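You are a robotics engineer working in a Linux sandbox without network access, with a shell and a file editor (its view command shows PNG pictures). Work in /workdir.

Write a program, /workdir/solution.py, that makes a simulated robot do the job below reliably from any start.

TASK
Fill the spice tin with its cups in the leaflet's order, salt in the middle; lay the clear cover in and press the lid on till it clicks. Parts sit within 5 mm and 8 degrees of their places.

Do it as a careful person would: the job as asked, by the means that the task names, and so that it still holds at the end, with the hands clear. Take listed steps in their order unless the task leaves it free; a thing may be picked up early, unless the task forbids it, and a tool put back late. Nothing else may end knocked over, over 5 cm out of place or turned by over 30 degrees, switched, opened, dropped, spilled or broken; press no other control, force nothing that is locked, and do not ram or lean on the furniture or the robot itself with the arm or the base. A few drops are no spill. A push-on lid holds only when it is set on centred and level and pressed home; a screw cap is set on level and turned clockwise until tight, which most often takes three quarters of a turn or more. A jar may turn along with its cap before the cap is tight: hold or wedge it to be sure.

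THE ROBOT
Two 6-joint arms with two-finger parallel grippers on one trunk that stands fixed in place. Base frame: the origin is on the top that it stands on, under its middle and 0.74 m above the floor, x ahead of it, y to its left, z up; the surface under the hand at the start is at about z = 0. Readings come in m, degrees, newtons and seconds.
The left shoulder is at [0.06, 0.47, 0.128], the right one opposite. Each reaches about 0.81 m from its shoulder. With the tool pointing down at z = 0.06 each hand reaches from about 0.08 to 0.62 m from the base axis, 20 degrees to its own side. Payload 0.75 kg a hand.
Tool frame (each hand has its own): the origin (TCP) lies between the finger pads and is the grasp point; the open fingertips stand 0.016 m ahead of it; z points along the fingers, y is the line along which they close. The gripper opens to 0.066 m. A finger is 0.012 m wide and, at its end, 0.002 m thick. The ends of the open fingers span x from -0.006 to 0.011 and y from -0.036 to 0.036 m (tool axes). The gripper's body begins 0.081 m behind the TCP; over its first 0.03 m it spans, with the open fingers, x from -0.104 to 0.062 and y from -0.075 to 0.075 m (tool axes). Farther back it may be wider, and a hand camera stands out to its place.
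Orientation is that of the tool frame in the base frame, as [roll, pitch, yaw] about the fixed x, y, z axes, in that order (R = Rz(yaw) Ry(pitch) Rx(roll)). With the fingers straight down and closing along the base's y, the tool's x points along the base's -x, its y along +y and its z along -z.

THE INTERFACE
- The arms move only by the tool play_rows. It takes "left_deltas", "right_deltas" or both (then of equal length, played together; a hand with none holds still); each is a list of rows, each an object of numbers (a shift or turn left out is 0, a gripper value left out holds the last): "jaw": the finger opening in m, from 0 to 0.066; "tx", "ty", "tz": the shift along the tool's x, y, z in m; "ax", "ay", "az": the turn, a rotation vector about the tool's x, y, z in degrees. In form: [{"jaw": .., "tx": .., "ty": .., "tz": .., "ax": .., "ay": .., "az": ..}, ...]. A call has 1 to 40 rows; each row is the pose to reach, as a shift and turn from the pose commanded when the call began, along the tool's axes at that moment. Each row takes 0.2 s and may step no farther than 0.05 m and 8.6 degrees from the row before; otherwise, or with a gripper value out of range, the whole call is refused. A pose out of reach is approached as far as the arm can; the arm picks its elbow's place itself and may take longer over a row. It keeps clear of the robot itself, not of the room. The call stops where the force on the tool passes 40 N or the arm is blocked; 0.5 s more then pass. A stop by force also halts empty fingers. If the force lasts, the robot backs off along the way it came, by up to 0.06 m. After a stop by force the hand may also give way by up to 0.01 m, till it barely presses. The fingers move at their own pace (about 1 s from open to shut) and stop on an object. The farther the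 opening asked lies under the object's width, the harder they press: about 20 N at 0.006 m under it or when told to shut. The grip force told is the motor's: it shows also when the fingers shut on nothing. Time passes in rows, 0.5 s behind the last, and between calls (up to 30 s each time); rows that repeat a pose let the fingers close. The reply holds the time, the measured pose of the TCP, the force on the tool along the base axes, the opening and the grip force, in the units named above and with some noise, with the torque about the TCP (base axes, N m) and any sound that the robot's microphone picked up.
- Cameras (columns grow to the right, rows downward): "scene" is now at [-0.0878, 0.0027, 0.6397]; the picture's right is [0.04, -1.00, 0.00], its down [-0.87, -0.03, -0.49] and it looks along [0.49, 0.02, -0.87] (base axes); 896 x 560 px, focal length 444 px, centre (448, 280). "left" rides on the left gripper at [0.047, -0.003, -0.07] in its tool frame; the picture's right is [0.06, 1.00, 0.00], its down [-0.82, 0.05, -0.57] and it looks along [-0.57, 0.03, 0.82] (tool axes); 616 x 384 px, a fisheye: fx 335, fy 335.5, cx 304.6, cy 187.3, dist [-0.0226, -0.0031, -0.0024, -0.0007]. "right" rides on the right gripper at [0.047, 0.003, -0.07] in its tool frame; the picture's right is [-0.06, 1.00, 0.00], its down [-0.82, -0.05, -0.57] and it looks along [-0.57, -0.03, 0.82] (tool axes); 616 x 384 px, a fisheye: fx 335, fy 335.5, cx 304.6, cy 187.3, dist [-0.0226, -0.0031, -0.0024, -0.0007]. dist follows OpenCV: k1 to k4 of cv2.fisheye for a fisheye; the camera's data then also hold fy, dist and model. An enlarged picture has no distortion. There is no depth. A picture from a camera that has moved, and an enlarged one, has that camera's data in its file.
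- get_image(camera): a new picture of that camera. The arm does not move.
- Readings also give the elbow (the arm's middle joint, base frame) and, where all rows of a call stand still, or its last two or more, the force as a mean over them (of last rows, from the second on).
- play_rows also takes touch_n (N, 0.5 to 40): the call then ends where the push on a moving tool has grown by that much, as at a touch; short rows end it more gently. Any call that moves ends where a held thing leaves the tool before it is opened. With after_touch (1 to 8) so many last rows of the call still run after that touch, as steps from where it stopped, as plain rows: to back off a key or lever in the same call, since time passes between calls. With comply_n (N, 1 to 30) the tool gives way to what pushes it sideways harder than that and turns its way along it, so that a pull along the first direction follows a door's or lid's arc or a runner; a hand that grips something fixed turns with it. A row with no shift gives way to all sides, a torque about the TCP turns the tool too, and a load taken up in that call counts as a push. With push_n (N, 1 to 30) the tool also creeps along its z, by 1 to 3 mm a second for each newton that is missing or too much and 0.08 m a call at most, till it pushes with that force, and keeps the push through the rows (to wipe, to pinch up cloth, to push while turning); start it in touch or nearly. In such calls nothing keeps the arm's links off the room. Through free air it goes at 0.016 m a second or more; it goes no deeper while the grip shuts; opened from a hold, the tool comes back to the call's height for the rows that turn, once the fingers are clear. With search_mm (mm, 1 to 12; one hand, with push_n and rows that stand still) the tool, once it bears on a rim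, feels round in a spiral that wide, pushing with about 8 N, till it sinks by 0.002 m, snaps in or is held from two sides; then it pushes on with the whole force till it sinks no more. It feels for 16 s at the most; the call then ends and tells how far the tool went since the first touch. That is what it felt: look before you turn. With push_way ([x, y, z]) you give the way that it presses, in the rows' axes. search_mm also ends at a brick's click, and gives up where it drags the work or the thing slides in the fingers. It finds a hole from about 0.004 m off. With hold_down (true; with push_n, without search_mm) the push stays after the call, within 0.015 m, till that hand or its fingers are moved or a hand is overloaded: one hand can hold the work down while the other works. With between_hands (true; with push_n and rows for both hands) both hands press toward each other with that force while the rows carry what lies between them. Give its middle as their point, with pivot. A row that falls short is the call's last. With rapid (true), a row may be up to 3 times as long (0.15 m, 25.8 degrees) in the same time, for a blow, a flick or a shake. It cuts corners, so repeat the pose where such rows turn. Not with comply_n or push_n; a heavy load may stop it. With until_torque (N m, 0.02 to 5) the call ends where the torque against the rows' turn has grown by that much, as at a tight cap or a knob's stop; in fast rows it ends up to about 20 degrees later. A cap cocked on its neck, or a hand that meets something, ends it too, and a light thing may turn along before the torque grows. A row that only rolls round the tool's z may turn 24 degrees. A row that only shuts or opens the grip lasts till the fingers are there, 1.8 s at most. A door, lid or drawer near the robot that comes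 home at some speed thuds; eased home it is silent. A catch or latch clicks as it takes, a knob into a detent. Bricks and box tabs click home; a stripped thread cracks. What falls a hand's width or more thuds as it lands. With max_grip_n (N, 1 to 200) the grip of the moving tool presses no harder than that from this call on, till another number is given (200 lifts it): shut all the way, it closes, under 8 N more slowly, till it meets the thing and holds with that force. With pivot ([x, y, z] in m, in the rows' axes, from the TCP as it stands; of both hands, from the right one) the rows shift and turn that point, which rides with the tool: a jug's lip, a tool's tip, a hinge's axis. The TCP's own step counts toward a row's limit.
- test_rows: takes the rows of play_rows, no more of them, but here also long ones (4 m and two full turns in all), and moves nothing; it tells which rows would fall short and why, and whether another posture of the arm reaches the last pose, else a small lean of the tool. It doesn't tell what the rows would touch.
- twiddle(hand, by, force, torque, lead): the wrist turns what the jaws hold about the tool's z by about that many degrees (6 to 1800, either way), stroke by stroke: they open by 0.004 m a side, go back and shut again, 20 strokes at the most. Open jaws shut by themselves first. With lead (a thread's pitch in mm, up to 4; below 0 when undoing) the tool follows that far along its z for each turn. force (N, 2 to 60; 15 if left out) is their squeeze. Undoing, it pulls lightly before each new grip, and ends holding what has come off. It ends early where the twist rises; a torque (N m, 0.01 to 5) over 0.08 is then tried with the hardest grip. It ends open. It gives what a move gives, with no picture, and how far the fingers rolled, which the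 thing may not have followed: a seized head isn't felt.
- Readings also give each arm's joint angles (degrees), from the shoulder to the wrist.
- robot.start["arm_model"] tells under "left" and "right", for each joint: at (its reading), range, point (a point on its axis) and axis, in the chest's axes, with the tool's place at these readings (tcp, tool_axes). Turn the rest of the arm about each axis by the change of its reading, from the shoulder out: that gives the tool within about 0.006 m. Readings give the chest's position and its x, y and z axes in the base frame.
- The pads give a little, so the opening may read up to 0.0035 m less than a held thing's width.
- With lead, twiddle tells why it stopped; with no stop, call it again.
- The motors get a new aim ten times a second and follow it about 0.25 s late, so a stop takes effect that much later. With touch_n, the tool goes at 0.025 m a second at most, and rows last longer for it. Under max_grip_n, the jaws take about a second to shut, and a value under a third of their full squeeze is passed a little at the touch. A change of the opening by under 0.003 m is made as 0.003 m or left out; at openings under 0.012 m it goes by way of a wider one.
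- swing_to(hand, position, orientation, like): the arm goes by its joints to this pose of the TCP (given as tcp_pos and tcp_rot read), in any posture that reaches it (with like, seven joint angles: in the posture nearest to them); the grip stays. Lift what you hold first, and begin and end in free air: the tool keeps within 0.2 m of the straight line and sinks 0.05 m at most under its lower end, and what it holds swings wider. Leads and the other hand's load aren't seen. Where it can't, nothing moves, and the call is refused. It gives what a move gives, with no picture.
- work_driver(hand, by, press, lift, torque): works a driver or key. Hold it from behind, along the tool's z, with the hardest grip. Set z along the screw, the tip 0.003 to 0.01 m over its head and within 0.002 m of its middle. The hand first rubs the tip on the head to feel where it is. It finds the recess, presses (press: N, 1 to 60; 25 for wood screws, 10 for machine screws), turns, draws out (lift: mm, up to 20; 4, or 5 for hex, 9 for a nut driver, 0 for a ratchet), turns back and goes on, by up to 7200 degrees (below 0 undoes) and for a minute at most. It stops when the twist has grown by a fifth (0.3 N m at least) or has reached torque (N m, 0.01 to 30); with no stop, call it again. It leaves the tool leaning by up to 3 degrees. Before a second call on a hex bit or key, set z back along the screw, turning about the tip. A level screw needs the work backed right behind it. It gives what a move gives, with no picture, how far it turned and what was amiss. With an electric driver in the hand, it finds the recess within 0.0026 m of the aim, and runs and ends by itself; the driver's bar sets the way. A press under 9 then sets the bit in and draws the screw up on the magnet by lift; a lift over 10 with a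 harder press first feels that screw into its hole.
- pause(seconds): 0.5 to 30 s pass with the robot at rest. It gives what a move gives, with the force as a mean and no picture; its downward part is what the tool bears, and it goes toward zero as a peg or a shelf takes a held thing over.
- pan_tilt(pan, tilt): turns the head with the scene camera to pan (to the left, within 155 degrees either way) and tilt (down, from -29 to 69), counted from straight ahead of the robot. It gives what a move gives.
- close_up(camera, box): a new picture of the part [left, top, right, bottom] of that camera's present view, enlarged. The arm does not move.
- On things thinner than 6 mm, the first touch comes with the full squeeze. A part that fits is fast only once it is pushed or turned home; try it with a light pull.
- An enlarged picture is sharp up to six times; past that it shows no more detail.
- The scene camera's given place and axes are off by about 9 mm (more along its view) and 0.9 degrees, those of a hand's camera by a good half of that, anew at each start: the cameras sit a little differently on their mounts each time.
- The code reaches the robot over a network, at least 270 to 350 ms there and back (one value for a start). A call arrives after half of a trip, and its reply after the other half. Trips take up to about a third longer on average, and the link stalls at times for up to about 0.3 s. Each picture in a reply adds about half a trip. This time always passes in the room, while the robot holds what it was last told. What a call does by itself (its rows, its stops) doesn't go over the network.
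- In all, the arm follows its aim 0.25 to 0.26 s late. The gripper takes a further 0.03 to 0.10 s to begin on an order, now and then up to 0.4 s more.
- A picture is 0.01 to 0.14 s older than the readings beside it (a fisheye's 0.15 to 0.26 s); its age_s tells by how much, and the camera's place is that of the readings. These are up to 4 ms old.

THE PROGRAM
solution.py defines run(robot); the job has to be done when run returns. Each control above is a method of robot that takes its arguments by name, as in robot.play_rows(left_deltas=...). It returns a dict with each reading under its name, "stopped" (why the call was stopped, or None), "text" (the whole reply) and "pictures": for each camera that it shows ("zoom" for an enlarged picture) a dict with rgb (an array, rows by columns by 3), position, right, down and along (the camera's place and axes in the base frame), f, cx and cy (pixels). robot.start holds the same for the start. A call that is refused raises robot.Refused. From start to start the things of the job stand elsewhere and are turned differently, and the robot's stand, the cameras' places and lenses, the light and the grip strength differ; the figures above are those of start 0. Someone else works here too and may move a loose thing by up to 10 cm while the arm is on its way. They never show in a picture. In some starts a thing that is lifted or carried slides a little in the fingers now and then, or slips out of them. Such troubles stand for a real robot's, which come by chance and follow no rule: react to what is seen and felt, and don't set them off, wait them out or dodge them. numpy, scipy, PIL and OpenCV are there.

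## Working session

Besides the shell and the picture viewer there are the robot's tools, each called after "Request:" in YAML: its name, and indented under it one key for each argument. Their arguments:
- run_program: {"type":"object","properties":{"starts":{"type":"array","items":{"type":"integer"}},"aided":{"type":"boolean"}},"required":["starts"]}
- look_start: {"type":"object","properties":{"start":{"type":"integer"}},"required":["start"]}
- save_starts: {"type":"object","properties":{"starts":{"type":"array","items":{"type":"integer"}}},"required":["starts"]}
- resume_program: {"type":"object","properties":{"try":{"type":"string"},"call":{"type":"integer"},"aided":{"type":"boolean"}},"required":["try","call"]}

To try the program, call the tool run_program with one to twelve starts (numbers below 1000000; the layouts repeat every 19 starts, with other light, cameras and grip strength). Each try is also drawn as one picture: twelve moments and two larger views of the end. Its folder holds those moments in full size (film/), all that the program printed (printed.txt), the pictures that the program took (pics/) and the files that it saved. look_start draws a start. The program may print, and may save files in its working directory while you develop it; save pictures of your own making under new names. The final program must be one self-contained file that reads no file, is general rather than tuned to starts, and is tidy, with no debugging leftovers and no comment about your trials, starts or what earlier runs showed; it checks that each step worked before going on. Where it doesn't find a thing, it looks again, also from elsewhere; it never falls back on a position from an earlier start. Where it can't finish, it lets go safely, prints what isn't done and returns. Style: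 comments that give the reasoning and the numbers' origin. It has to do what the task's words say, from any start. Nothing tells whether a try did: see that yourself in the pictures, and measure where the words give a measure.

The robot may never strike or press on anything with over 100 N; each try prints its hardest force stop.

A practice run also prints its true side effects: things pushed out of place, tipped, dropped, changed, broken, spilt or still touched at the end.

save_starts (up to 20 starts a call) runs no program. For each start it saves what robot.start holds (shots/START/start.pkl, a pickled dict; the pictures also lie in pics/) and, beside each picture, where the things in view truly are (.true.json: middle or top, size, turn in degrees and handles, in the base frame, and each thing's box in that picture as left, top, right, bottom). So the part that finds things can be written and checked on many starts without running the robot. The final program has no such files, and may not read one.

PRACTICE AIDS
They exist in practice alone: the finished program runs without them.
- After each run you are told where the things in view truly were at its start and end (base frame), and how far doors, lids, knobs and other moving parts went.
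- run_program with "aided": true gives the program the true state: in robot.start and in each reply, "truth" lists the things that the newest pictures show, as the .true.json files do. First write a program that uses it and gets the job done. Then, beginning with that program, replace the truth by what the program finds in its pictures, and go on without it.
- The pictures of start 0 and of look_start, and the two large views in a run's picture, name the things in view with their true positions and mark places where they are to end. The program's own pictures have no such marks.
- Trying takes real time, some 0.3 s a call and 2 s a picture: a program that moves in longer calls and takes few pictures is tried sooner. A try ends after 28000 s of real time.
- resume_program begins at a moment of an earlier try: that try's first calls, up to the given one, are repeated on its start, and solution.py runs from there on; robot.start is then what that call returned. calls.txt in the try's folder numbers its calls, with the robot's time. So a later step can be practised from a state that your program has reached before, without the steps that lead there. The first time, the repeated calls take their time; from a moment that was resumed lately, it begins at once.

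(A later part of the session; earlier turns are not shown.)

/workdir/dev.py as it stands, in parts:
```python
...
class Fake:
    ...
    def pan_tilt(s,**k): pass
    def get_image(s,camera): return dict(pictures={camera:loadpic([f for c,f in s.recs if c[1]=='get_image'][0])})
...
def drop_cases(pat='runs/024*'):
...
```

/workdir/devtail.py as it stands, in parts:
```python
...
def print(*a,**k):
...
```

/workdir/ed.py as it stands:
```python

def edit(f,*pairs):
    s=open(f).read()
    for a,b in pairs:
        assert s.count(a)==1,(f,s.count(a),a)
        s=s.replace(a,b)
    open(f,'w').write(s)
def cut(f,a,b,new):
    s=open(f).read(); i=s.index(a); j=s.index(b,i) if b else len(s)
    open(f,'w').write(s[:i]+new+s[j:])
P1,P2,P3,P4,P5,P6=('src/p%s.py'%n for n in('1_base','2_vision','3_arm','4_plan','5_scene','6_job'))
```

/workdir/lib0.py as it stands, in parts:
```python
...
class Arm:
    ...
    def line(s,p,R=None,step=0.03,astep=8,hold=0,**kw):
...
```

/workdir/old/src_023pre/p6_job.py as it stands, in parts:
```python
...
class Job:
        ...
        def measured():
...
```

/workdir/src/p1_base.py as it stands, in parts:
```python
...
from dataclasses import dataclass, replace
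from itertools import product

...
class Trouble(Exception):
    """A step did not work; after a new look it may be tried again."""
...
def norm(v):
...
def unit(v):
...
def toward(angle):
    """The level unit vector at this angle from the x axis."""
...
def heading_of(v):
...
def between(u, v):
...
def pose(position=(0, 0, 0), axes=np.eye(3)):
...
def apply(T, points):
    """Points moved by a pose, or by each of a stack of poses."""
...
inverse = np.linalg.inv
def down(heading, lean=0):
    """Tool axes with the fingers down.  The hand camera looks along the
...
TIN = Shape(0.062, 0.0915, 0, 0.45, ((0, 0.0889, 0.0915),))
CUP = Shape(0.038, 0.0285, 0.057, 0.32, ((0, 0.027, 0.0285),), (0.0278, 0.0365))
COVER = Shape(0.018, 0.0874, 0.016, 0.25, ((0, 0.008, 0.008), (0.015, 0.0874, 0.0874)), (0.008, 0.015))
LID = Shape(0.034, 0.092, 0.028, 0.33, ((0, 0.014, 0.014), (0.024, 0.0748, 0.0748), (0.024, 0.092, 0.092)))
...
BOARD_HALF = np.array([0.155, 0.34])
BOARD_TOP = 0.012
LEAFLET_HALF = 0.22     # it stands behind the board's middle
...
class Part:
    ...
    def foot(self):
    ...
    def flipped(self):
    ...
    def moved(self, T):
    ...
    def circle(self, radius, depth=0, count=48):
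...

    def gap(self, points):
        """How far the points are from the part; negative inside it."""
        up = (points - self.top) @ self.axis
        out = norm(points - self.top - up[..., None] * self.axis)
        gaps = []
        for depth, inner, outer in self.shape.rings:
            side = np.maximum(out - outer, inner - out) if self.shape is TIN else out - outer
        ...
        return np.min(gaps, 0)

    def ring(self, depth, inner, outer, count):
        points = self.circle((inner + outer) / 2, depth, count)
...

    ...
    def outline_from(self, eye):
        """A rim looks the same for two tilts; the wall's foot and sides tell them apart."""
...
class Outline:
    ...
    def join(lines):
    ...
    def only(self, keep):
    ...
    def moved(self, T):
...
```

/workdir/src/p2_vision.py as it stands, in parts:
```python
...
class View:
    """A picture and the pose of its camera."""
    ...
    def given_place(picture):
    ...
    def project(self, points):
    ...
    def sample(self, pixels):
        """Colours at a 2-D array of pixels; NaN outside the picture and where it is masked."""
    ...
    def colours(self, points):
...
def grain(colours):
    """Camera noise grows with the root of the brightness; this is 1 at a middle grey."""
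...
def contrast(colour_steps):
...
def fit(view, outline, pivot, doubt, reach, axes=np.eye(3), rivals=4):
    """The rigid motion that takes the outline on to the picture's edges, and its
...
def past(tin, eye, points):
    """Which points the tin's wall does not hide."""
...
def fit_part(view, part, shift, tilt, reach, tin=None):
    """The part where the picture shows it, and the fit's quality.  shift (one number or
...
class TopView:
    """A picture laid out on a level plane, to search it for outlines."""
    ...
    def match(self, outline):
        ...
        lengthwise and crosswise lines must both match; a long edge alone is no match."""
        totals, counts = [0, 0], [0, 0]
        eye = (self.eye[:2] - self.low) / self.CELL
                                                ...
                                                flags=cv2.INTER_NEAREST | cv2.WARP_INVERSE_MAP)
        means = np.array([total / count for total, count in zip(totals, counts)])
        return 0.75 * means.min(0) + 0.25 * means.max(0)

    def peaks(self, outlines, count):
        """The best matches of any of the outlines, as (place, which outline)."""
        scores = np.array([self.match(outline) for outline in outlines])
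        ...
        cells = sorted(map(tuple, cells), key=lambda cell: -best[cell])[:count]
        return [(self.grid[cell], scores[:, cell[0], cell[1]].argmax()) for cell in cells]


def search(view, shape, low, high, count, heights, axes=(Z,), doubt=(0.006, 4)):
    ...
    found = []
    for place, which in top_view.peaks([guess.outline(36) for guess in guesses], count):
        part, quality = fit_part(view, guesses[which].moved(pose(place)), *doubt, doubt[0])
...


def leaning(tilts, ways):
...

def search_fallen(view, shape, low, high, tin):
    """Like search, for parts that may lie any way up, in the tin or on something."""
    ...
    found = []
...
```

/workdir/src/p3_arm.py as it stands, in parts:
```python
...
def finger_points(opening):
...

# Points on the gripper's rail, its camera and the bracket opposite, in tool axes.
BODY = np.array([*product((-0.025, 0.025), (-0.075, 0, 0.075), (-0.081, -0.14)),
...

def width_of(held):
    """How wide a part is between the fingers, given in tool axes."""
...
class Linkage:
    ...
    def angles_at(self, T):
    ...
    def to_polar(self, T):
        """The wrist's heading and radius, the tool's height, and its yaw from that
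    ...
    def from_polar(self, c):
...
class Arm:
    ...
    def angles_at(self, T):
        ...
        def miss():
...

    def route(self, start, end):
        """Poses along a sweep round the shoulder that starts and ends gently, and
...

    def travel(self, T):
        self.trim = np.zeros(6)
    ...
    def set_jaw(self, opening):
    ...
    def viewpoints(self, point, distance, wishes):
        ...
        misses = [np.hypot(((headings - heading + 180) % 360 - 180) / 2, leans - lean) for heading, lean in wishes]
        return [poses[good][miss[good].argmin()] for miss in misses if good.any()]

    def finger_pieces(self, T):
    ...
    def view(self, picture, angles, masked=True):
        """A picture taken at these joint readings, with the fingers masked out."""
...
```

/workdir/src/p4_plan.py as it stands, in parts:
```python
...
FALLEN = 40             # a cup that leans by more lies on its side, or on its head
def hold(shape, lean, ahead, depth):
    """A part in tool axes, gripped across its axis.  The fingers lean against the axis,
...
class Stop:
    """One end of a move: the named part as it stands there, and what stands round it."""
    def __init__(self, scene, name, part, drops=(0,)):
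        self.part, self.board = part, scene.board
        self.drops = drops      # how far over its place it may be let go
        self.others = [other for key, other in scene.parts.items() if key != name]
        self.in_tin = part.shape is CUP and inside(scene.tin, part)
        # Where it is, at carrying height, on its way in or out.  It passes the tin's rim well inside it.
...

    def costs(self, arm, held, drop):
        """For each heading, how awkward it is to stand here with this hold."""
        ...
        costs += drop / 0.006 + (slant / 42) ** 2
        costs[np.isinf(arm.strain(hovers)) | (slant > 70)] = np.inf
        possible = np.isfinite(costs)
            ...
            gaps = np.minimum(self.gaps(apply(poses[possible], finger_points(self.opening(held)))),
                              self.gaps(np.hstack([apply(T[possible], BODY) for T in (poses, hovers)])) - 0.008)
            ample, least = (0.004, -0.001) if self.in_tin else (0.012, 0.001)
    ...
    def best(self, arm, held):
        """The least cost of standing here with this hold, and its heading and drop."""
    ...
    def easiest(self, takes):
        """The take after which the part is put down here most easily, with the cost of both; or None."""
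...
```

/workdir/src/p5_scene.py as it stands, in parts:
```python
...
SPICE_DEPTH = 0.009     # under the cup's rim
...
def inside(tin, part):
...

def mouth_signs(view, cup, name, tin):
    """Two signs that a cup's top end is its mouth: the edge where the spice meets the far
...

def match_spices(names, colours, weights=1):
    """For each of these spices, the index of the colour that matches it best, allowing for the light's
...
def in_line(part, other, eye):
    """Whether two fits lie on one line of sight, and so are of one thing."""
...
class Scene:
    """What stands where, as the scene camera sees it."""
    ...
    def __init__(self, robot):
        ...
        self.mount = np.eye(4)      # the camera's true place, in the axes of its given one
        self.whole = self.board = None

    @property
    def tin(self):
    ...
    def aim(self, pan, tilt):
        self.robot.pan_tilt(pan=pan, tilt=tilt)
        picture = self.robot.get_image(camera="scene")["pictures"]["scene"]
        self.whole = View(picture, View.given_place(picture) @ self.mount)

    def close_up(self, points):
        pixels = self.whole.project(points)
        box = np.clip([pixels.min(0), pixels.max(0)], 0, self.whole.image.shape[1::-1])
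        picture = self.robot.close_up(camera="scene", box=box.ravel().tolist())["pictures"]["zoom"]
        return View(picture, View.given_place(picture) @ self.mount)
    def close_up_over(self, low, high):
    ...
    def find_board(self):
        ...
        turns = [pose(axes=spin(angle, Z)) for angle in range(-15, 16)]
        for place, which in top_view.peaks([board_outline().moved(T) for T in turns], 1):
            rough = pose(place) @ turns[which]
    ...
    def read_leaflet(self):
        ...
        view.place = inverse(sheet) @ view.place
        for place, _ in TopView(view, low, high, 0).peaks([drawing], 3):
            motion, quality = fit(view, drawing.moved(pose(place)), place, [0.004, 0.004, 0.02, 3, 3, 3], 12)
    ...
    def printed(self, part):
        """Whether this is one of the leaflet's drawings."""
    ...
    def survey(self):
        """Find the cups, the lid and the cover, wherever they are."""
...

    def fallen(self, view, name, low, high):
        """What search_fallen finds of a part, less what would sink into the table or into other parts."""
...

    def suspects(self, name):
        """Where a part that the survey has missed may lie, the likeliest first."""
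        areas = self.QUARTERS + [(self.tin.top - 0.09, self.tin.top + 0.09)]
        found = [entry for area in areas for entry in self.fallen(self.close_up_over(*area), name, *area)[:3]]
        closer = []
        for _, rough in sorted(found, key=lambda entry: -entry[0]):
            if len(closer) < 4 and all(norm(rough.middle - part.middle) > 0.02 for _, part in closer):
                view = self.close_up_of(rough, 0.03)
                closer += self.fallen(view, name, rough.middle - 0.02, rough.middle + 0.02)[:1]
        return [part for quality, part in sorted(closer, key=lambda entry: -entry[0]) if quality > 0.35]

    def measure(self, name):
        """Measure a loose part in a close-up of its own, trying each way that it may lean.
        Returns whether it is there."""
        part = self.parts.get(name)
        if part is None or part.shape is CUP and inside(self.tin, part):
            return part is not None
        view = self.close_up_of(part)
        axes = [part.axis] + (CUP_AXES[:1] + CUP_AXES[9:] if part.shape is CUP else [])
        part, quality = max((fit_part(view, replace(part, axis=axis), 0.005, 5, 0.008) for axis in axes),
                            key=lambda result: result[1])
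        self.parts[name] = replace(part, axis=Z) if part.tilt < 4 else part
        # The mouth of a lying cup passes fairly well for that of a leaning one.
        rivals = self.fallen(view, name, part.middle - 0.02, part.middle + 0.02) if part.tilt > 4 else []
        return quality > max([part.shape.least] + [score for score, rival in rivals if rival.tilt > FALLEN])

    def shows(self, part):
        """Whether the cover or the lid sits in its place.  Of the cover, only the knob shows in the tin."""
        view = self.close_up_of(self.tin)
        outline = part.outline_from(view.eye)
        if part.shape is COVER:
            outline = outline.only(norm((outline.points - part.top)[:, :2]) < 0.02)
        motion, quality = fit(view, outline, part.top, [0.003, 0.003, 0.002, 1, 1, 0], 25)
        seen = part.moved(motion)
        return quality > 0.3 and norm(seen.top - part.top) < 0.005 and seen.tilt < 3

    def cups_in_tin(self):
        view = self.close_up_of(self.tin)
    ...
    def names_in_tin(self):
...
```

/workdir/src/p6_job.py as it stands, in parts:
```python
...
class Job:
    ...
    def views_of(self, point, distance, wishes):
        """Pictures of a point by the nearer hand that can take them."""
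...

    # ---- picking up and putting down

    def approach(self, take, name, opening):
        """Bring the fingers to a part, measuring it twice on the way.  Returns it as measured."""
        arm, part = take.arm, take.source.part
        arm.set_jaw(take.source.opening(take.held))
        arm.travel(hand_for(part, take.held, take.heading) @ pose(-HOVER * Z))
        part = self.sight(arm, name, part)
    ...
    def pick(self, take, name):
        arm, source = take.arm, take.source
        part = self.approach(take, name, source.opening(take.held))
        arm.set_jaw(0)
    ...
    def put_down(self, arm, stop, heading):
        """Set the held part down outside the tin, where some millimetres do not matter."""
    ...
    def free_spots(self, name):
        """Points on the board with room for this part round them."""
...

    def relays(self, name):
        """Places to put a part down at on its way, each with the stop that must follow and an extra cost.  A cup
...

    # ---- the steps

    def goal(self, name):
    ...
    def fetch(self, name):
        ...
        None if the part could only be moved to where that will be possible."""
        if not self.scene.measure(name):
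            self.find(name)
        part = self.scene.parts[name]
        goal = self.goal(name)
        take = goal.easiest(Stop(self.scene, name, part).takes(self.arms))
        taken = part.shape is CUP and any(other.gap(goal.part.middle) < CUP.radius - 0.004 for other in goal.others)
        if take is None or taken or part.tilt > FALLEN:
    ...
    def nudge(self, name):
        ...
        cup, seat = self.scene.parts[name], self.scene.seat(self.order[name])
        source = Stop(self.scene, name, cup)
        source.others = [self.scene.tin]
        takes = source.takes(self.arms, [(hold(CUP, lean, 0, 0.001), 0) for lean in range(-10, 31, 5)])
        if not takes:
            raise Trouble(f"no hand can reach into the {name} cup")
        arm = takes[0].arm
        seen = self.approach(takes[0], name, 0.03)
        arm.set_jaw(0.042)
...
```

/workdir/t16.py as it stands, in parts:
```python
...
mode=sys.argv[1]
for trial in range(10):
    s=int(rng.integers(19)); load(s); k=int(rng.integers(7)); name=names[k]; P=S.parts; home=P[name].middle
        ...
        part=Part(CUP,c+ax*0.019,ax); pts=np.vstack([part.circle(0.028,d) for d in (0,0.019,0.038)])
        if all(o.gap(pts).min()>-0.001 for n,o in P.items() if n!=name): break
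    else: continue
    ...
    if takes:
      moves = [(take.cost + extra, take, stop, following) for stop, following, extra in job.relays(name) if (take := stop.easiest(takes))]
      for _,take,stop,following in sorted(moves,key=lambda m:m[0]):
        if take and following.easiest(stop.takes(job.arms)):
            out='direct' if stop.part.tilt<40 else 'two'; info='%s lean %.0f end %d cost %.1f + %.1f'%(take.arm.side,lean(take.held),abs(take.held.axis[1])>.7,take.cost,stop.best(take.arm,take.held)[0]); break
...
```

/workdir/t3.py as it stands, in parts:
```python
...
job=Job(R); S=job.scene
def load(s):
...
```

```bash
cd /workdir && python - <<'E'
from ed import *
cut(P1,"    def gap(self, points):","    def ring(self",'''    def gap(self, points, within=False):
        """How far the points are from the part; negative inside it.  The tin counts as solid or,
        from `within`, as a hole in something solid: so nothing can straddle its thin wall."""
        up = (points - self.top) @ self.axis
        out = norm(points - self.top - up[..., None] * self.axis)
        gaps = []
        for depth, inner, outer in self.shape.rings:
            side = inner - out if within else out - outer
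            above = np.maximum(up + depth, -up - self.shape.height)
            gaps.append(np.where((side > 0) & (above > 0), np.hypot(side, above), np.maximum(side, above)))
        return np.min(gaps, 0)

''')
cut(P2,"def search_fallen(",None,'''def search_fallen(view, shape, point):
    """Rough matches for a part that lies any way up within 6 cm of a point, the best first."""
    centre = np.r_[point[:2], 0.05]
    top_view = TopView(view, centre - 0.06 - shape.radius, centre + 0.06 + shape.radius, centre[2])
    axes = leaning([10, 20, 30], 12)
    if shape is CUP:    # most lie flat, and then look the same both ways round
        axes = leaning([22], 8) + leaning([45, 68], 16) + leaning([90], 48)[:24]
    found = []
    for rise, axis in product((-0.02, 0.005, 0.03), [Z] + axes):
        guess = Part(shape, rise * Z + shape.height / 2 * axis, axis)
        outline = guess.outline_from(view.eye - centre).only(slice(None, None, 3))
        found += [(score, guess.moved(pose(place))) for score, place, _ in top_view.peaks([outline], 3)]
    return [part for _, part in sorted(found, key=lambda entry: -entry[0])]


''')
edit(P2,('''        """The best matches of any of the outlines, as (place, which outline)."""''','''        """The best matches of any of the outlines, as (score, place, which outline)."""'''),
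("return [(self.grid[cell], scores[:, cell[0], cell[1]].argmax()) for cell in cells]","return [(best[cell], self.grid[cell], scores[:, cell[0], cell[1]].argmax()) for cell in cells]"),
("for place, which in top_view.peaks([guess.outline(36)","for _, place, which in top_view.peaks([guess.outline(36)"),
("means = np.array([total / count for total, count in zip(totals, counts)])","means = totals / np.maximum(counts, 1)[:, None, None]"),
("totals, counts = [0, 0], [0, 0]","totals, counts = np.zeros((2, *self.grid.shape[:2])), np.zeros(2)"))
edit(P5,("for place, which in top_view.peaks([board","for _, place, which in top_view.peaks([board"),("for place, _ in TopView(view, low, high, 0)","for _, place, _ in TopView(view, low, high, 0)"))
cut(P5,"    def fallen(self, view","    def measure(self",'''    def gaps(self, name, part, points):
        """How far points on or near the named part are from the table and all other things."""
        x, y, z = np.moveaxis(apply(inverse(self.board), points), -1, 0)
        floor = z - BOARD_TOP * (abs(x) < BOARD_HALF[0] + 0.005) * (abs(y) < BOARD_HALF[1] + 0.005)
        # The leaflet leans back from the board's far edge by 30 degrees; some of that is kept as a margin.
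        leaflet = np.maximum(BOARD_HALF[0] + 0.003 + 0.4 * z - x, abs(y) - LEAFLET_HALF)
        return np.min([floor, leaflet] + [other.gap(points, other is self.tin and inside(other, part))
                                          for key, other in self.parts.items()
                                          if key != name and norm(other.top - part.top) < other.shape.radius + 0.25], 0)

    def fallen(self, view, name, point):
        """The named part, lying any way up near a point: fits as (quality, part), the best first.
        Those that would float, or sink into something, are left out."""
        shape = {"cover": COVER, "lid": LID}.get(name, CUP)

        def possible(part, slack):
            points = np.vstack([part.outline().points, part.circle(shape.grip_width / 2, shape.height)])
            return (abs(self.gaps(name, part, points).min()) < slack and not self.printed(part)
                    and not any(in_line(part, other, view.eye) for key, other in self.parts.items() if key != name))

        found = []
        for part in islice((part for part in search_fallen(view, shape, point) if possible(part, 0.02)), 20):
            for doubt in ((0.01, 8, 0.008), (0.005, 4, 0.003)):     # the silhouette changes with the pose
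                part, quality = fit_part(view, part, *doubt, self.tin)
            if quality > 0.3 and possible(part, 0.012):
                found.append((quality, part))
        return sorted(found, key=lambda entry: -entry[0])

''')
edit(P1,("from itertools import product","from itertools import islice, product"))
edit(P5,("self.fallen(view, name, part.middle - 0.02, part.middle + 0.02)","self.fallen(view, name, part.middle)"))
E
cat > t20.py <<'E'
from dev import *
import sys
def scene_of(c):
    S=Scene(None); S.parts={k:p for k,p in c['parts'].items() if k!=c['name']}; S.board=c['board']; return S
if __name__=='__main__':
  rng=np.random.default_rng(0); out=[]
  C=[c for c in drop_cases(sys.argv[1])][int(sys.argv[2])::2]
  for c in C:
    S=scene_of(c); line=[]; t0=time.time(); res=[]
    for v in c['views']:
        F=S.fallen(v,c['name'],c['centre']+rng.uniform(-.02,.02,3)); res.append([(q,p.top,p.axis) for q,p in F])
        def e(p): return 'e%.0f a%.0f'%(1e3*norm(p.middle-c['centre']),min(between(p.axis,c['axis']),between(-p.axis,c['axis'])) if c['axis'] is not None else p.tilt-c['tilt'])
        line.append('q%.2f %s'%(F[0][0],e(F[0][1])) if F else '-')
    print(c['run'],c['name'][:4],'|'.join('%-15s'%l for l in line),'%.0fs'%((time.time()-t0)/len(line)),flush=True); out.append(res)
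E
(timeout 560 python t20.py 'runs/026*' 0 > /tmp/o1.txt & timeout 560 python t20.py 'runs/026*' 1 > /tmp/o2.txt; wait); cat /tmp/o1.txt /tmp/o2.txt
```

```text
47 turm q0.56 e5 a2    |q0.36 e5 a5    |q0.36 e8 a3    |q0.53 e4 a3    |q0.37 e5 a2     4s
47 pepp q0.65 e6 a1    |q0.49 e2 a2    |q0.47 e8 a2    |q0.41 e2 a4    |q0.54 e1 a1     4s
48 salt -              |q0.33 e15 a6   |q0.51 e13 a1   |-              |q0.42 e11 a1    4s
49 oreg -              |q0.31 e24 a14  |q0.51 e2 a1    |-              |q0.59 e2 a1     4s
51 salt q0.63 e5 a13   |q0.51 e0 a12   |q0.48 e2 a13   |q0.58 e1 a12   |q0.57 e2 a13    3s
52 pepp q0.54 e4 a1    |q0.54 e2 a2    |q0.51 e2 a1    |q0.56 e3 a2    |q0.48 e7 a5     4s
47 cumi q0.47 e8 a2    |q0.32 e6 a13   |q0.43 e3 a3    |q0.32 e28 a9   |q0.45 e8 a3     4s
47 cori -              |q0.43 e2 a3    |q0.37 e5 a1    |q0.40 e5 a2    |q0.50 e82 a50   4s
49 salt q0.45 e6 a1    |q0.50 e1 a2    |q0.46 e2 a1    |q0.52 e3 a1    |q0.57 e5 a1     4s
50 salt q0.48 e5 a2    |q0.56 e2 a2    |-              |q0.51 e2 a1    |q0.49 e1 a0     4s
52 salt q0.37 e20 a1   |q0.47 e4 a1    |q0.50 e7 a4    |q0.39 e6 a2    |q0.36 e45 a47   3s
52 cori q0.48 e8 a2    |q0.38 e2 a1    |q0.50 e2 a6    |q0.42 e3 a2    |q0.62 e1 a2     4s
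```

```bash
cd /workdir && cat > t21.py <<'E'
from t20 import *
def signs(view,cup,tin):
    edge = cup.ring(SPICE_DEPTH, 0.027, 0.027, 96)
    sights = view.eye - edge.points
    through = edge.points + SPICE_DEPTH * sights / (sights @ cup.axis)[:, None]
    shown = (norm(through - cup.top) < 0.0245) & past(tin, view.eye, edge.points)
    if unit(view.eye - cup.top) @ cup.axis < 0.35 or shown.sum() < 15: return None
    e=edge.only(shown); px=view.project(e.points); n=unit(view.project(e.points+1e-5*e.along)-px)[:,::-1]*[1,-1]
    inward=np.sign(((view.project(cup.top-SPICE_DEPTH*cup.axis)-px)*n).sum(1))[:,None]*n
    scale=view.focal[0]/norm(cup.top-view.eye)
    best=0
    for off in np.arange(-0.0015,0.0016,0.0005):
        a,b=(view.sample((px+inward*(off+s)*scale)[None])[0] for s in (0.0008,-0.0008))
        d=np.nan_to_num((a-b)/grain((a+b)/2))
        best=max(best,np.median(contrast(d)))
    return fit(view, e, cup.top, [0.0005] * 3 + [0] * 3, 3)[1], best, unit(view.eye - cup.top) @ cup.axis, shown.sum()
R={True:[],False:[]}
for c in sum([drop_cases(a) for a in sys.argv[1:]],[]):
    S=scene_of(c); true=Part(CUP,c['centre']+0.019*c['axis'],c['axis'])
    for k,v in enumerate(c['views']):
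        mouth=(v.eye-true.middle)@true.axis>0; p=true if mouth else true.flipped()
        for d in ((0.008,8,0.01),(0.004,4,0.003)): p,q=fit_part(v,p,*d,S.tin)
        s=signs(v,p,S.tin)
        if s and q>0.33: R[bool(mouth)].append('%s %s %d q%.2f: edge %.2f step %4.1f cos %.1f n%d'%(c['run'],c['name'][:4],k,q,*s))
for k in R: print('MOUTH' if k else 'FOOT'); print('\n'.join(R[k]))
E
python t21.py 'runs/026*'
```

```text
MOUTH
47 turm 1 q0.36: edge 0.17 step  6.2 cos 0.6 n39
47 turm 2 q0.36: edge 0.15 step  7.2 cos 0.6 n39
47 turm 4 q0.37: edge 0.12 step  9.6 cos 0.5 n38
47 cumi 0 q0.57: edge 0.14 step 17.1 cos 0.4 n34
47 cumi 4 q0.42: edge 0.35 step  5.7 cos 0.6 n39
47 pepp 2 q0.41: edge 0.49 step 18.4 cos 0.7 n39
47 cori 2 q0.36: edge 0.13 step  3.4 cos 0.7 n40
47 cori 4 q0.36: edge 0.33 step  7.4 cos 0.5 n38
48 salt 4 q0.42: edge 0.84 step 30.0 cos 0.6 n39
49 salt 2 q0.46: edge 0.38 step 10.7 cos 0.5 n38
49 salt 4 q0.57: edge 0.20 step 10.5 cos 0.6 n39
49 oreg 2 q0.49: edge 0.24 step  6.4 cos 0.6 n33
50 salt 4 q0.48: edge 0.63 step 19.2 cos 0.6 n40
51 salt 2 q0.47: edge 0.60 step 12.9 cos 0.6 n29
52 salt 0 q0.53: edge 0.00 step 24.3 cos 0.6 n36
52 salt 1 q0.44: edge 0.45 step  7.1 cos 0.6 n24
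52 salt 2 q0.45: edge 0.50 step  9.1 cos 0.6 n26
52 salt 4 q0.46: edge 0.62 step 13.1 cos 0.6 n39
52 pepp 2 q0.50: edge 0.61 step 15.4 cos 0.6 n39
52 cori 0 q0.64: edge 0.00 step 14.0 cos 0.4 n32
52 cori 2 q0.48: edge 0.43 step  6.9 cos 0.6 n39
FOOT
47 pepp 1 q0.49: edge 0.00 step  1.7 cos 0.4 n35
47 pepp 3 q0.41: edge 0.02 step  2.7 cos 0.6 n39
47 cori 3 q0.40: edge 0.00 step  1.6 cos 0.6 n39
49 salt 3 q0.47: edge 0.00 step  1.8 cos 0.5 n38
49 oreg 3 q0.43: edge 0.06 step  2.4 cos 0.6 n40
50 salt 1 q0.41: edge 0.07 step  2.1 cos 0.6 n30
50 salt 2 q0.54: edge 0.06 step  3.2 cos 0.5 n17
50 salt 3 q0.39: edge 0.13 step  3.1 cos 0.5 n38
51 salt 0 q0.41: edge 0.00 step  1.3 cos 0.4 n25
51 salt 3 q0.44: edge 0.13 step  6.0 cos 0.4 n36
52 salt 3 q0.39: edge 0.10 step  3.3 cos 0.6 n39
52 pepp 0 q0.39: edge 0.00 step  1.2 cos 0.5 n36
52 pepp 1 q0.47: edge 0.09 step  2.1 cos 0.6 n39
52 pepp 3 q0.50: edge 0.07 step  2.4 cos 0.5 n38
52 cori 3 q0.42: edge 0.03 step  1.4 cos 0.5 n38
```

```bash
cd /workdir && python - <<'E'
from ed import *
# ---- vision
edit(P2,('''def search_fallen(view, shape, point):
    """Rough matches for a part that lies any way up within 6 cm of a point, the best first."""''','''def search_fallen(view, shape, point, reach):
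    """Rough matches for a part that lies any way up within reach of a point, the best first."""'''),
("centre - 0.06 - shape.radius, centre + 0.06 + shape.radius","centre - reach - shape.radius, centre + reach + shape.radius"))
# ---- scene
cut(P5,"def mouth_signs(","def match_spices",'''def hollowness(view, cup, tin):
    """Evidence that a cup's top end is its mouth (over 0) or its foot (under 0).  In the mouth, the
    spice meets the far wall in an edge with a contrast of 6 or more; the flat foot has 3 or less there."""
    edge = cup.circle(0.027, SPICE_DEPTH, 96)
    sights = view.eye - edge
    through = edge + SPICE_DEPTH * sights / (sights @ cup.axis)[:, None]
    edge = edge[(norm(through - cup.top) < 0.0245) & past(tin, view.eye, edge)]
    if unit(view.eye - cup.top) @ cup.axis < 0.35 or len(edge) < 15:
        return 0
    inward = unit(cup.top - SPICE_DEPTH * cup.axis - edge) - cup.axis
    bands = np.array([view.colours(edge + offset * inward) for offset in np.arange(-0.0015, 0.0016, 0.0003)])
    steps = contrast((bands[4:] - bands[:-4]) / grain(bands[2:-2]))
    return np.log(np.median(steps, 1).max() / 4.5 + 0.1)


''')
edit(P5,('''        self.whole = self.board = None
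''','''        self.whole = self.board = None
        self.earlier = None         # the whole view when nothing was missing
'''),
('''        self.robot.pan_tilt(pan=pan, tilt=tilt)
        picture = self.robot.get_image(camera="scene")["pictures"]["scene"]
        self.whole = View(picture, View.given_place(picture) @ self.mount)
''','''        self.robot.pan_tilt(pan=pan, tilt=tilt)
        self.look()

    def look(self):
        picture = self.robot.get_image(camera="scene")["pictures"]["scene"]
        self.whole = View(picture, View.given_place(picture) @ self.mount)
        return self.whole
'''),
('''        floor = z - BOARD_TOP * (abs(x) < BOARD_HALF[0] + 0.005) * (abs(y) < BOARD_HALF[1] + 0.005)
''','''        # The table's height is known better than the places of things: it needs 5 mm less of a margin.
        floor = z + 0.005 - BOARD_TOP * (abs(x) < BOARD_HALF[0] + 0.005) * (abs(y) < BOARD_HALF[1] + 0.005)
'''),
("def fallen(self, view, name, point):","def fallen(self, view, name, point, reach=0.06):"),
("def possible(part, slack):","def possible(part):"),(".min()) < slack and",".min()) < 0.02 and"),
("islice((part for part in search_fallen(view, shape, point) if possible(part, 0.02)), 20)","islice(filter(possible, search_fallen(view, shape, point, reach)), 20)"),
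("possible(part, 0.012)","possible(part)"),
('''    def measure(self, name):''','''    def changes(self):
        """The spots whose look has changed most since nothing was missing."""
        grid = np.moveaxis(np.mgrid[-0.05:0.56:0.004, -0.55:0.55:0.004, 0.04:1], 0, -1)[:, :, 0]
        now, then = (view.sample(view.project(grid)) for view in (self.look(), self.earlier or self.whole))
        change = cv2.blur(np.minimum(contrast((now - then) / grain(then)), 20), (14, 14))   # over a cup's width
        cells = np.argwhere((change == maximum_filter(change, 21)) & (change > 4))
        return [grid[cell] for cell in sorted(map(tuple, cells), key=lambda cell: -change[cell])[:5]]

    def measure(self, name):'''))
# ---- arm
cut(P3,"# Points on the gripper's rail","def width_of",'''# Points on the gripper's rail, its camera, the bracket opposite and the wrist, in tool axes.
BODY = np.array([*product((-0.025, 0.025), np.linspace(-0.075, 0.075, 7), (-0.081, -0.11, -0.14)),
                 *product([0.062], (-0.022, 0.022), np.linspace(-0.062, -0.17, 5)),
                 *product([-0.105], (-0.022, 0.022), np.linspace(-0.09, -0.195, 5)),
                 *product((-0.03, 0.03), (-0.03, 0.03), (-0.17, -0.2, -0.23))])
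CLEAR = BOARD_TOP + TIN.height + 0.016      # all sweeps of the hand keep over this height


''')
cut(P3,"    def route(self, start, end):","    def travel(",'''    def sweep(self, start, end, upright=0):
        """Poses along a sweep round the shoulder that starts and ends gently, and does its rising
        early and its sinking late.  With `upright`, the hand straightens up on the way."""
        a, b = (self.link.to_polar(pose(-self.shift) @ T) for T in (start, end))
        length = np.hypot(np.radians(b[0] - a[0]) * max(a[1], b[1]), norm((b - a)[1:3]))
        count = int(max(length / 0.022, abs(b[0] + b[3] - a[0] - a[3]) / 5, norm((b - a)[4:]) / 4)) + 3
        poses = []
        for s in (1 - np.cos(np.pi * np.arange(1, count + 1) / count)) / 2:
            c = a + s * (b - a)
            c[2] = a[2] + (b[2] - a[2]) * (s ** 3 if b[2] < a[2] else 1 - (1 - s) ** 3)
            c[4:] *= 1 - upright * np.sin(np.pi * s)
            poses.append(pose(self.shift) @ self.link.from_polar(c))
        return poses

    def route(self, start, end):
        """Straight up till the whole hand is over the tin, across, and straight down."""
        hand = np.vstack([BODY, finger_points(self.opening)])
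        up, down_to = ([pose(rise * Z) @ T for rise in np.linspace(0, lift, int(np.ceil(lift / 0.012)) + 1)]
                       for T in (start, end) for lift in [max(CLEAR - apply(T, hand)[:, 2].min(), 0)])
        across = self.sweep(up[-1], down_to[-1])
        pitches = self.angles_at(np.array(across))[:, 4]
        if pitches.max() > 122 or pitches.min() < 12:       # the wrist cannot keep that lean all the way
            across = self.sweep(up[-1], down_to[-1], 1)
        return up[1:] + across + down_to[-2::-1]

''')
edit(P3,('''        return [poses[good][miss[good].argmin()] for miss in misses if good.any()]
''','''        return [poses[good][k] for k in dict.fromkeys(miss[good].argmin() for miss in misses if good.any())]
'''))
# ---- plan
edit(P4,('''        self.part, self.board = part, scene.board
''','''        self.scene, self.name, self.part = scene, name, part
'''),('''        self.others = [other for key, other in scene.parts.items() if key != name]
''',''),("(slant > 70)]","(slant > 60)]"))
cut(P4,'''        x, y, z = np.moveaxis(apply(inverse(self.board)''',"    def costs(",'''        return self.scene.gaps(self.name, self.part, points).min(1)

''')
edit(P4,("self.gaps(np.hstack([apply(T[possible], BODY) for T in (poses, hovers)])) - 0.008)","self.gaps(np.hstack([apply(T[possible], BODY) for T in (poses, hovers)])) - 0.008)"))
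# ---- job
cut(P6,"    def suspects(self, name):","    # ---- picking up",'''    def suspects(self, name):
        """Where a missing part may lie.  The scene camera looks where something has changed, and into the
        tin; then the hands look there from above, and at last all over the table."""
        scene = self.scene
        spots = scene.changes() + [scene.tin.middle]
        found = [entry for spot in spots
                 for entry in scene.fallen(scene.close_up_over(spot - 0.07, spot + 0.07), name, spot)[:1]]
        yield from (part for _, part in sorted(found, key=lambda entry: -entry[0]))
        table = [np.array(spot) for spot in product((0.42, 0.15), (-0.3, 0, 0.3), [0.03])]
        for spot, reach in [*product(spots, [0.06]), *product(table, [0.16])]:
            for view in self.views_of(spot, 0.3, [(-90 * np.sign(spot[1] + 0.01), -20)]):
                yield from (part for quality, part in scene.fallen(view, name, spot, reach)[:1] if quality > 0.4)

    def find(self, name):
        """Look for a part that has fallen over or is hidden.  It counts as found once two of a hand's
        views agree on it.  These look from both ends of its axis too, to tell a cup's mouth from its foot."""
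        scene = self.scene
        for rough in self.suspects(name):
            wishes = np.array([(0, 15), (90, -15), (180, 15), (-90, -15)]) + [heading_of(rough.axis), 0]
            views = self.views_of(rough.middle, 0.19 + rough.shape.radius, wishes)
            fits = [entry for view in views for entry in scene.fallen(view, name, rough.middle, 0.03)[:1]]
            for _, part in sorted(fits, key=lambda entry: -entry[0]):
                if sum(norm(other.middle - part.middle) < 0.01 and abs(other.axis @ part.axis) > 0.98
                       for _, other in fits) > 1:
                    scene.parts[name] = self.mouth_first(part, views) if part.shape is CUP else part
                    return
        raise Trouble(f"the {name} was not found")

    def mouth_first(self, cup, views):
        """The cup, turned end for end if its mouth proves to be at the other end."""
        evidence = 0
        for view, (sign, guess) in product(views, ((1, cup), (-1, cup.flipped()))):
            seen, quality = fit_part(view, guess, 0.004, 4, 0.008, self.scene.tin)
            evidence += sign * hollowness(view, seen, self.scene.tin) if quality > 0.3 else 0
        return cup if evidence > 0 else cup.flipped()

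''')
edit(P6,('''    def approach(self, take, name, opening):
        """Bring the fingers to a part, measuring it twice on the way.  Returns it as measured."""
        arm, part = take.arm, take.source.part
        arm.set_jaw(take.source.opening(take.held))
''','''    def approach(self, take, name):
        """Bring the fingers to a part, measuring it twice on the way.  Returns it as measured."""
        arm, part, opening = take.arm, take.source.part, take.source.opening(take.held)
        arm.set_jaw(max(opening, part.shape.grip_width))    # the fingers must not hide it
'''),("self.approach(take, name, source.opening(take.held))","self.approach(take, name)"),
('''        source = Stop(self.scene, name, cup)
        source.others = [self.scene.tin]
        takes = source.takes(self.arms, [(hold(CUP, lean, 0, 0.001), 0) for lean in range(-10, 31, 5)])
''','''        holds = [(hold(replace(CUP, grip_width=0.026), lean, 0, 0.001), 0) for lean in range(-10, 31, 5)]
        takes = Stop(self.scene, name, cup).takes(self.arms, holds)
'''),("self.approach(takes[0], name, 0.03)","self.approach(takes[0], name)"),
('''        if not self.scene.measure(name):
            self.find(name)
        part = self.scene.parts[name]
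''','''        if not self.scene.measure(name):
            self.find(name)
        elif None not in map(self.scene.parts.get, self.order):
            self.scene.earlier = self.scene.look()
        part = self.scene.parts[name]
'''),
("any(other.gap(goal.part.middle) < CUP.radius - 0.004 for other in goal.others)","any(self.scene.parts[other].gap(goal.part.middle) < CUP.radius - 0.004\n                                          for other in set(self.scene.names_in_tin()) - {name})"))
cut(P6,"    def relays(self, name):","    # ---- the steps",'''    def relays(self, name, may_lay):
        """Places to put a part down at on its way, each with the stop that must follow and an extra cost.  A cup
        that is hard to stand up at once is first laid down with its mouth toward a shoulder, the easiest way."""
        part = self.scene.parts[name]
        for spot in self.free_spots(name):
            standing = Stop(self.scene, name, Part(part.shape, spot + part.shape.height * Z, Z))
            way = 5 * norm(spot - part.middle)      # the longer it is carried, the likelier it slips
            yield standing, self.goal(name), way
            for arm in self.arms if may_lay and part.tilt > FALLEN else ():
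                axis = toward(heading_of(arm.link.shoulder - spot))
                lying = Part(CUP, spot + CUP.radius * Z + CUP.height / 2 * axis, axis)
                yield Stop(self.scene, name, lying), standing, way + 8

    def relay(self, name, may_lay=True):
        """Stand a part that cannot go straight to its place on a free spot of the board."""
        takes = Stop(self.scene, name, self.scene.parts[name]).takes(self.arms)
        moves = [(take.cost + extra, take, stop, following) for stop, following, extra in self.relays(name, may_lay)
                 if (take := stop.easiest(takes))]
        for _, take, stop, following in sorted(moves, key=lambda move: move[0]):
            onward = following.easiest(stop.takes(self.arms))
            if onward and onward.cost < 10:
                self.pick(take, name)
                self.put_down(take.arm, stop, stop.best(take.arm, take.held)[1])
                self.scene.parts[name] = stop.part
                return self.relay(name, False) if stop.part.tilt > FALLEN else self.scene.survey()
        raise Trouble(f"no hand can move the {name}")

''')
edit('t16.py',("job.relays(name)","job.relays(name,True)"),("if take and following.easiest(stop.takes(job.arms)):","if (on:=following.easiest(stop.takes(job.arms))) and on.cost<10:"),("range(10)","range(24)"),("o.gap(pts).min()","o.gap(pts,n=='tin' and mode!='out').min()"))
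E
python - <<'E'
from dev import *
print(Job(type('R',(),dict(start=pickle.load(open('shots/0/start.pkl','rb'))))).arms[0].link.__dict__)
E
(timeout 560 python t3.py > /tmp/o1.txt & timeout 560 python t16.py in > /tmp/o2.txt; wait); cat /tmp/o1.txt /tmp/o2.txt
```

```text
{'shoulder': array([0.0601, 0.4699, 0.128 ]), 'upper': np.float64(0.3058936253013455), 'fore': np.float64(0.300030215145075), 'hand': np.float64(0.1998193434079894)}
 0 r 10  0.3 |r 20  0.7 |r 30  3.9v|l 20  3.4v|r  5  4.8v|l 20  4.9v|l 10  6.5v|l  0  2.4 |r  5  0.1  9.5s
 1 r 25  2.6 |r 35  3.1 |r 10  4.1v|l  0  4.8v|l 30  4.0v|l 30  4.8v|l 10  7.5v|l  0  2.7 |r 10  0.2  11.3s
 2 r 15  0.5 |r 25  1.2 |l 20  3.1 |l 30  4.4v|l 35  3.9 |l 10  4.1v|l  0  5.1v|l  0  2.0 |r 15  0.5  10.9s
 3 r-15  1.1 |r 10  0.2 |r 20  3.3v|l 25  3.4 |r-20  3.3 |r 25  4.5 |r 30  9.1v|l 10  3.8 |r  0  0.0  9.2s
 4 r-20  1.5 |r 10  0.2 |r 20  3.3v|l 20  3.0v|r -5  3.4v|l 10  4.4v|l  0  5.6v|l  0  2.0 |r  0  0.0  9.2s
 5 r-15  1.3 |r 15  0.4 |r 20  3.3v|l 25  3.4 |r-20  3.3 |r 30  5.3v|r 30  9.1v|l 10  3.8 |r  0  0.0  9.4s
 6 r  5  0.1 |r 15  1.0 |r 30  3.9v|l 20  3.0v|r 10  5.8v|l 10  4.6v|l  0  5.5v|l  0  2.4 |r  5  0.1  10.2s
 7 r  0  0.0 |r 10  0.3 |r 20  3.3v|l 30  3.7v|r-20  3.3 |r 35  4.7 |r 30  9.1v|l 10  3.8 |r  0  0.0  8.9s
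 8 r  0  0.0 |r 10  0.2 |r 20  3.2v|l 30  3.8v|r-20  3.2 |r 30  5.2v|r 30  8.8v|l 10  3.9 |r  0  0.0  9.9s
 9 r  0  0.4 |r 10  0.3 |r 20  3.3v|l 25  3.4 |r-20  3.3 |r 30  5.3v|r 30  9.1v|l 10  3.8 |r  0  0.0  8.6s
10 r  0  0.0 |r 10  0.2 |r 20  3.1v|l 25  3.0 |r -5  3.6v|l 15  6.8v|r 30  8.9v|l  5  2.9 |r  0  0.0  8.5s
11 r 10  0.3 |r 35  2.0 |l 20  3.0 |l  0  4.1v|r 25 13.6v|l 10  4.1v|l-20  8.7v|l  0  2.0 |r 10  0.3  9.0s
12 r  0  0.2 |r 10  0.3 |r 20  3.3v|l 25  3.4 |r-20  3.3 |r-15  3.7v|r 30  9.1v|l 10  3.8 |r  0  0.0  10.0s
13 r  0  0.6 |r 25  1.0 |r 20  3.5v|l 35  4.6 |r -5  3.6v|l 10  4.2v|l  0  5.6v|l  0  2.0 |r  0  0.0  11.2s
14 r  0  0.0 |r 10  0.2 |r 20  3.3v|l 25  3.4 |r-20  3.3 |r 35  4.8 |r 30  9.1v|l 10  3.8 |r  0  0.0  10.6s
15 r-15  1.2 |r 10  0.2 |r 25  2.5 |l 25  3.0 |r-20  2.7 |r 25  3.8 |r 30  9.1v|l 15  3.8 |r  0  0.0  8.7s
16 r 20  0.8 |r 30  1.4 |r 20  3.5v|l 20  3.0v|r -5  3.6v|l-15  3.6v|l  0  5.6v|l  0  2.0 |r  0  0.0  9.4s
17 r  0  0.1 |r 15  0.6 |r 20  3.3v|l 30  3.8v|r-20  3.3 |r 35  5.2 |r 30  9.1v|l 10  3.8 |r  0  0.0  8.9s
18 r-10  0.8 |r 10  0.9 |r 20  3.3v|l 30  3.8v|r-20  3.3 |l 30 15.2v|r 30  9.1v|l 10  3.8 |r  0  0.0  8.3s
16 cumin [ 0.217 -0.031  0.044] head 32 two right lean 85 end 0 cost 1.1 + 0.0 3s
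8 salt [ 0.311 -0.068  0.044] head 115 two right lean 85 end 0 cost 1.0 + 0.0 3s
11 oregano [0.22  0.047 0.044] head -2 direct right lean -55 end 0 cost 6.5 + 3.5 2s
0 chilli [ 0.353 -0.054  0.044] head -64 two right lean -95 end 0 cost 1.6 + 0.0 1s
0 chilli [ 0.262 -0.006  0.044] head -7 direct right lean -55 end 0 cost 6.2 + 3.5 3s
9 peppercorn [ 0.27  -0.051  0.044] head -169 two right lean -95 end 0 cost 1.5 + 0.0 2s
14 turmeric [ 0.283 -0.084  0.044] head -131 two right lean -95 end 0 cost 1.5 + 0.0 1s
11 oregano [0.246 0.091 0.044] head -79 direct right lean -45 end 0 cost 4.5 + 1.3 2s
6 turmeric [0.268 0.008 0.044] head 170 two left lean -95 end 0 cost 1.6 + 0.0 2s
5 peppercorn [ 0.267 -0.029  0.044] head 157 two right lean 115 end 0 cost 2.4 + 0.7 2s
16 peppercorn [ 0.216 -0.023  0.044] head -83 two right lean 0 end 1 cost 2.1 + 0.1 1s
15 peppercorn [ 0.264 -0.087  0.044] head -75 two right lean -180 end 1 cost 2.5 + 0.0 2s
12 cumin [ 0.283 -0.091  0.044] head 26 two right lean 85 end 0 cost 1.0 + 0.0 3s
18 peppercorn [ 0.267 -0.06   0.044] head -163 two right lean -85 end 0 cost 1.6 + 0.0 2s
18 oregano [ 0.311 -0.109  0.044] head -108 two right lean -95 end 0 cost 1.5 + 0.0 1s
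0 cumin [ 0.301 -0.06   0.044] head 79 two right lean 85 end 0 cost 1.4 + 0.0 2s
15 oregano [ 0.26  -0.073  0.044] head 39 two right lean 95 end 0 cost 1.2 + 0.0 2s
7 peppercorn [ 0.277 -0.091  0.044] head -40 two right lean 0 end 1 cost 2.8 + 0.7 3s
0 peppercorn [ 0.267 -0.014  0.044] head -160 two right lean -95 end 0 cost 1.9 + 0.0 2s
6 chilli [ 0.346 -0.055  0.044] head 111 direct left lean -55 end 0 cost 5.7 + 3.5 3s
2 peppercorn [0.269 0.048 0.044] head -26 two left lean -85 end 0 cost 2.7 + 0.0 2s
5 cumin [ 0.269 -0.069  0.044] head 172 two right lean -95 end 0 cost 1.6 + 0.0 1s
Counter({'two': 18, 'direct': 4})
```

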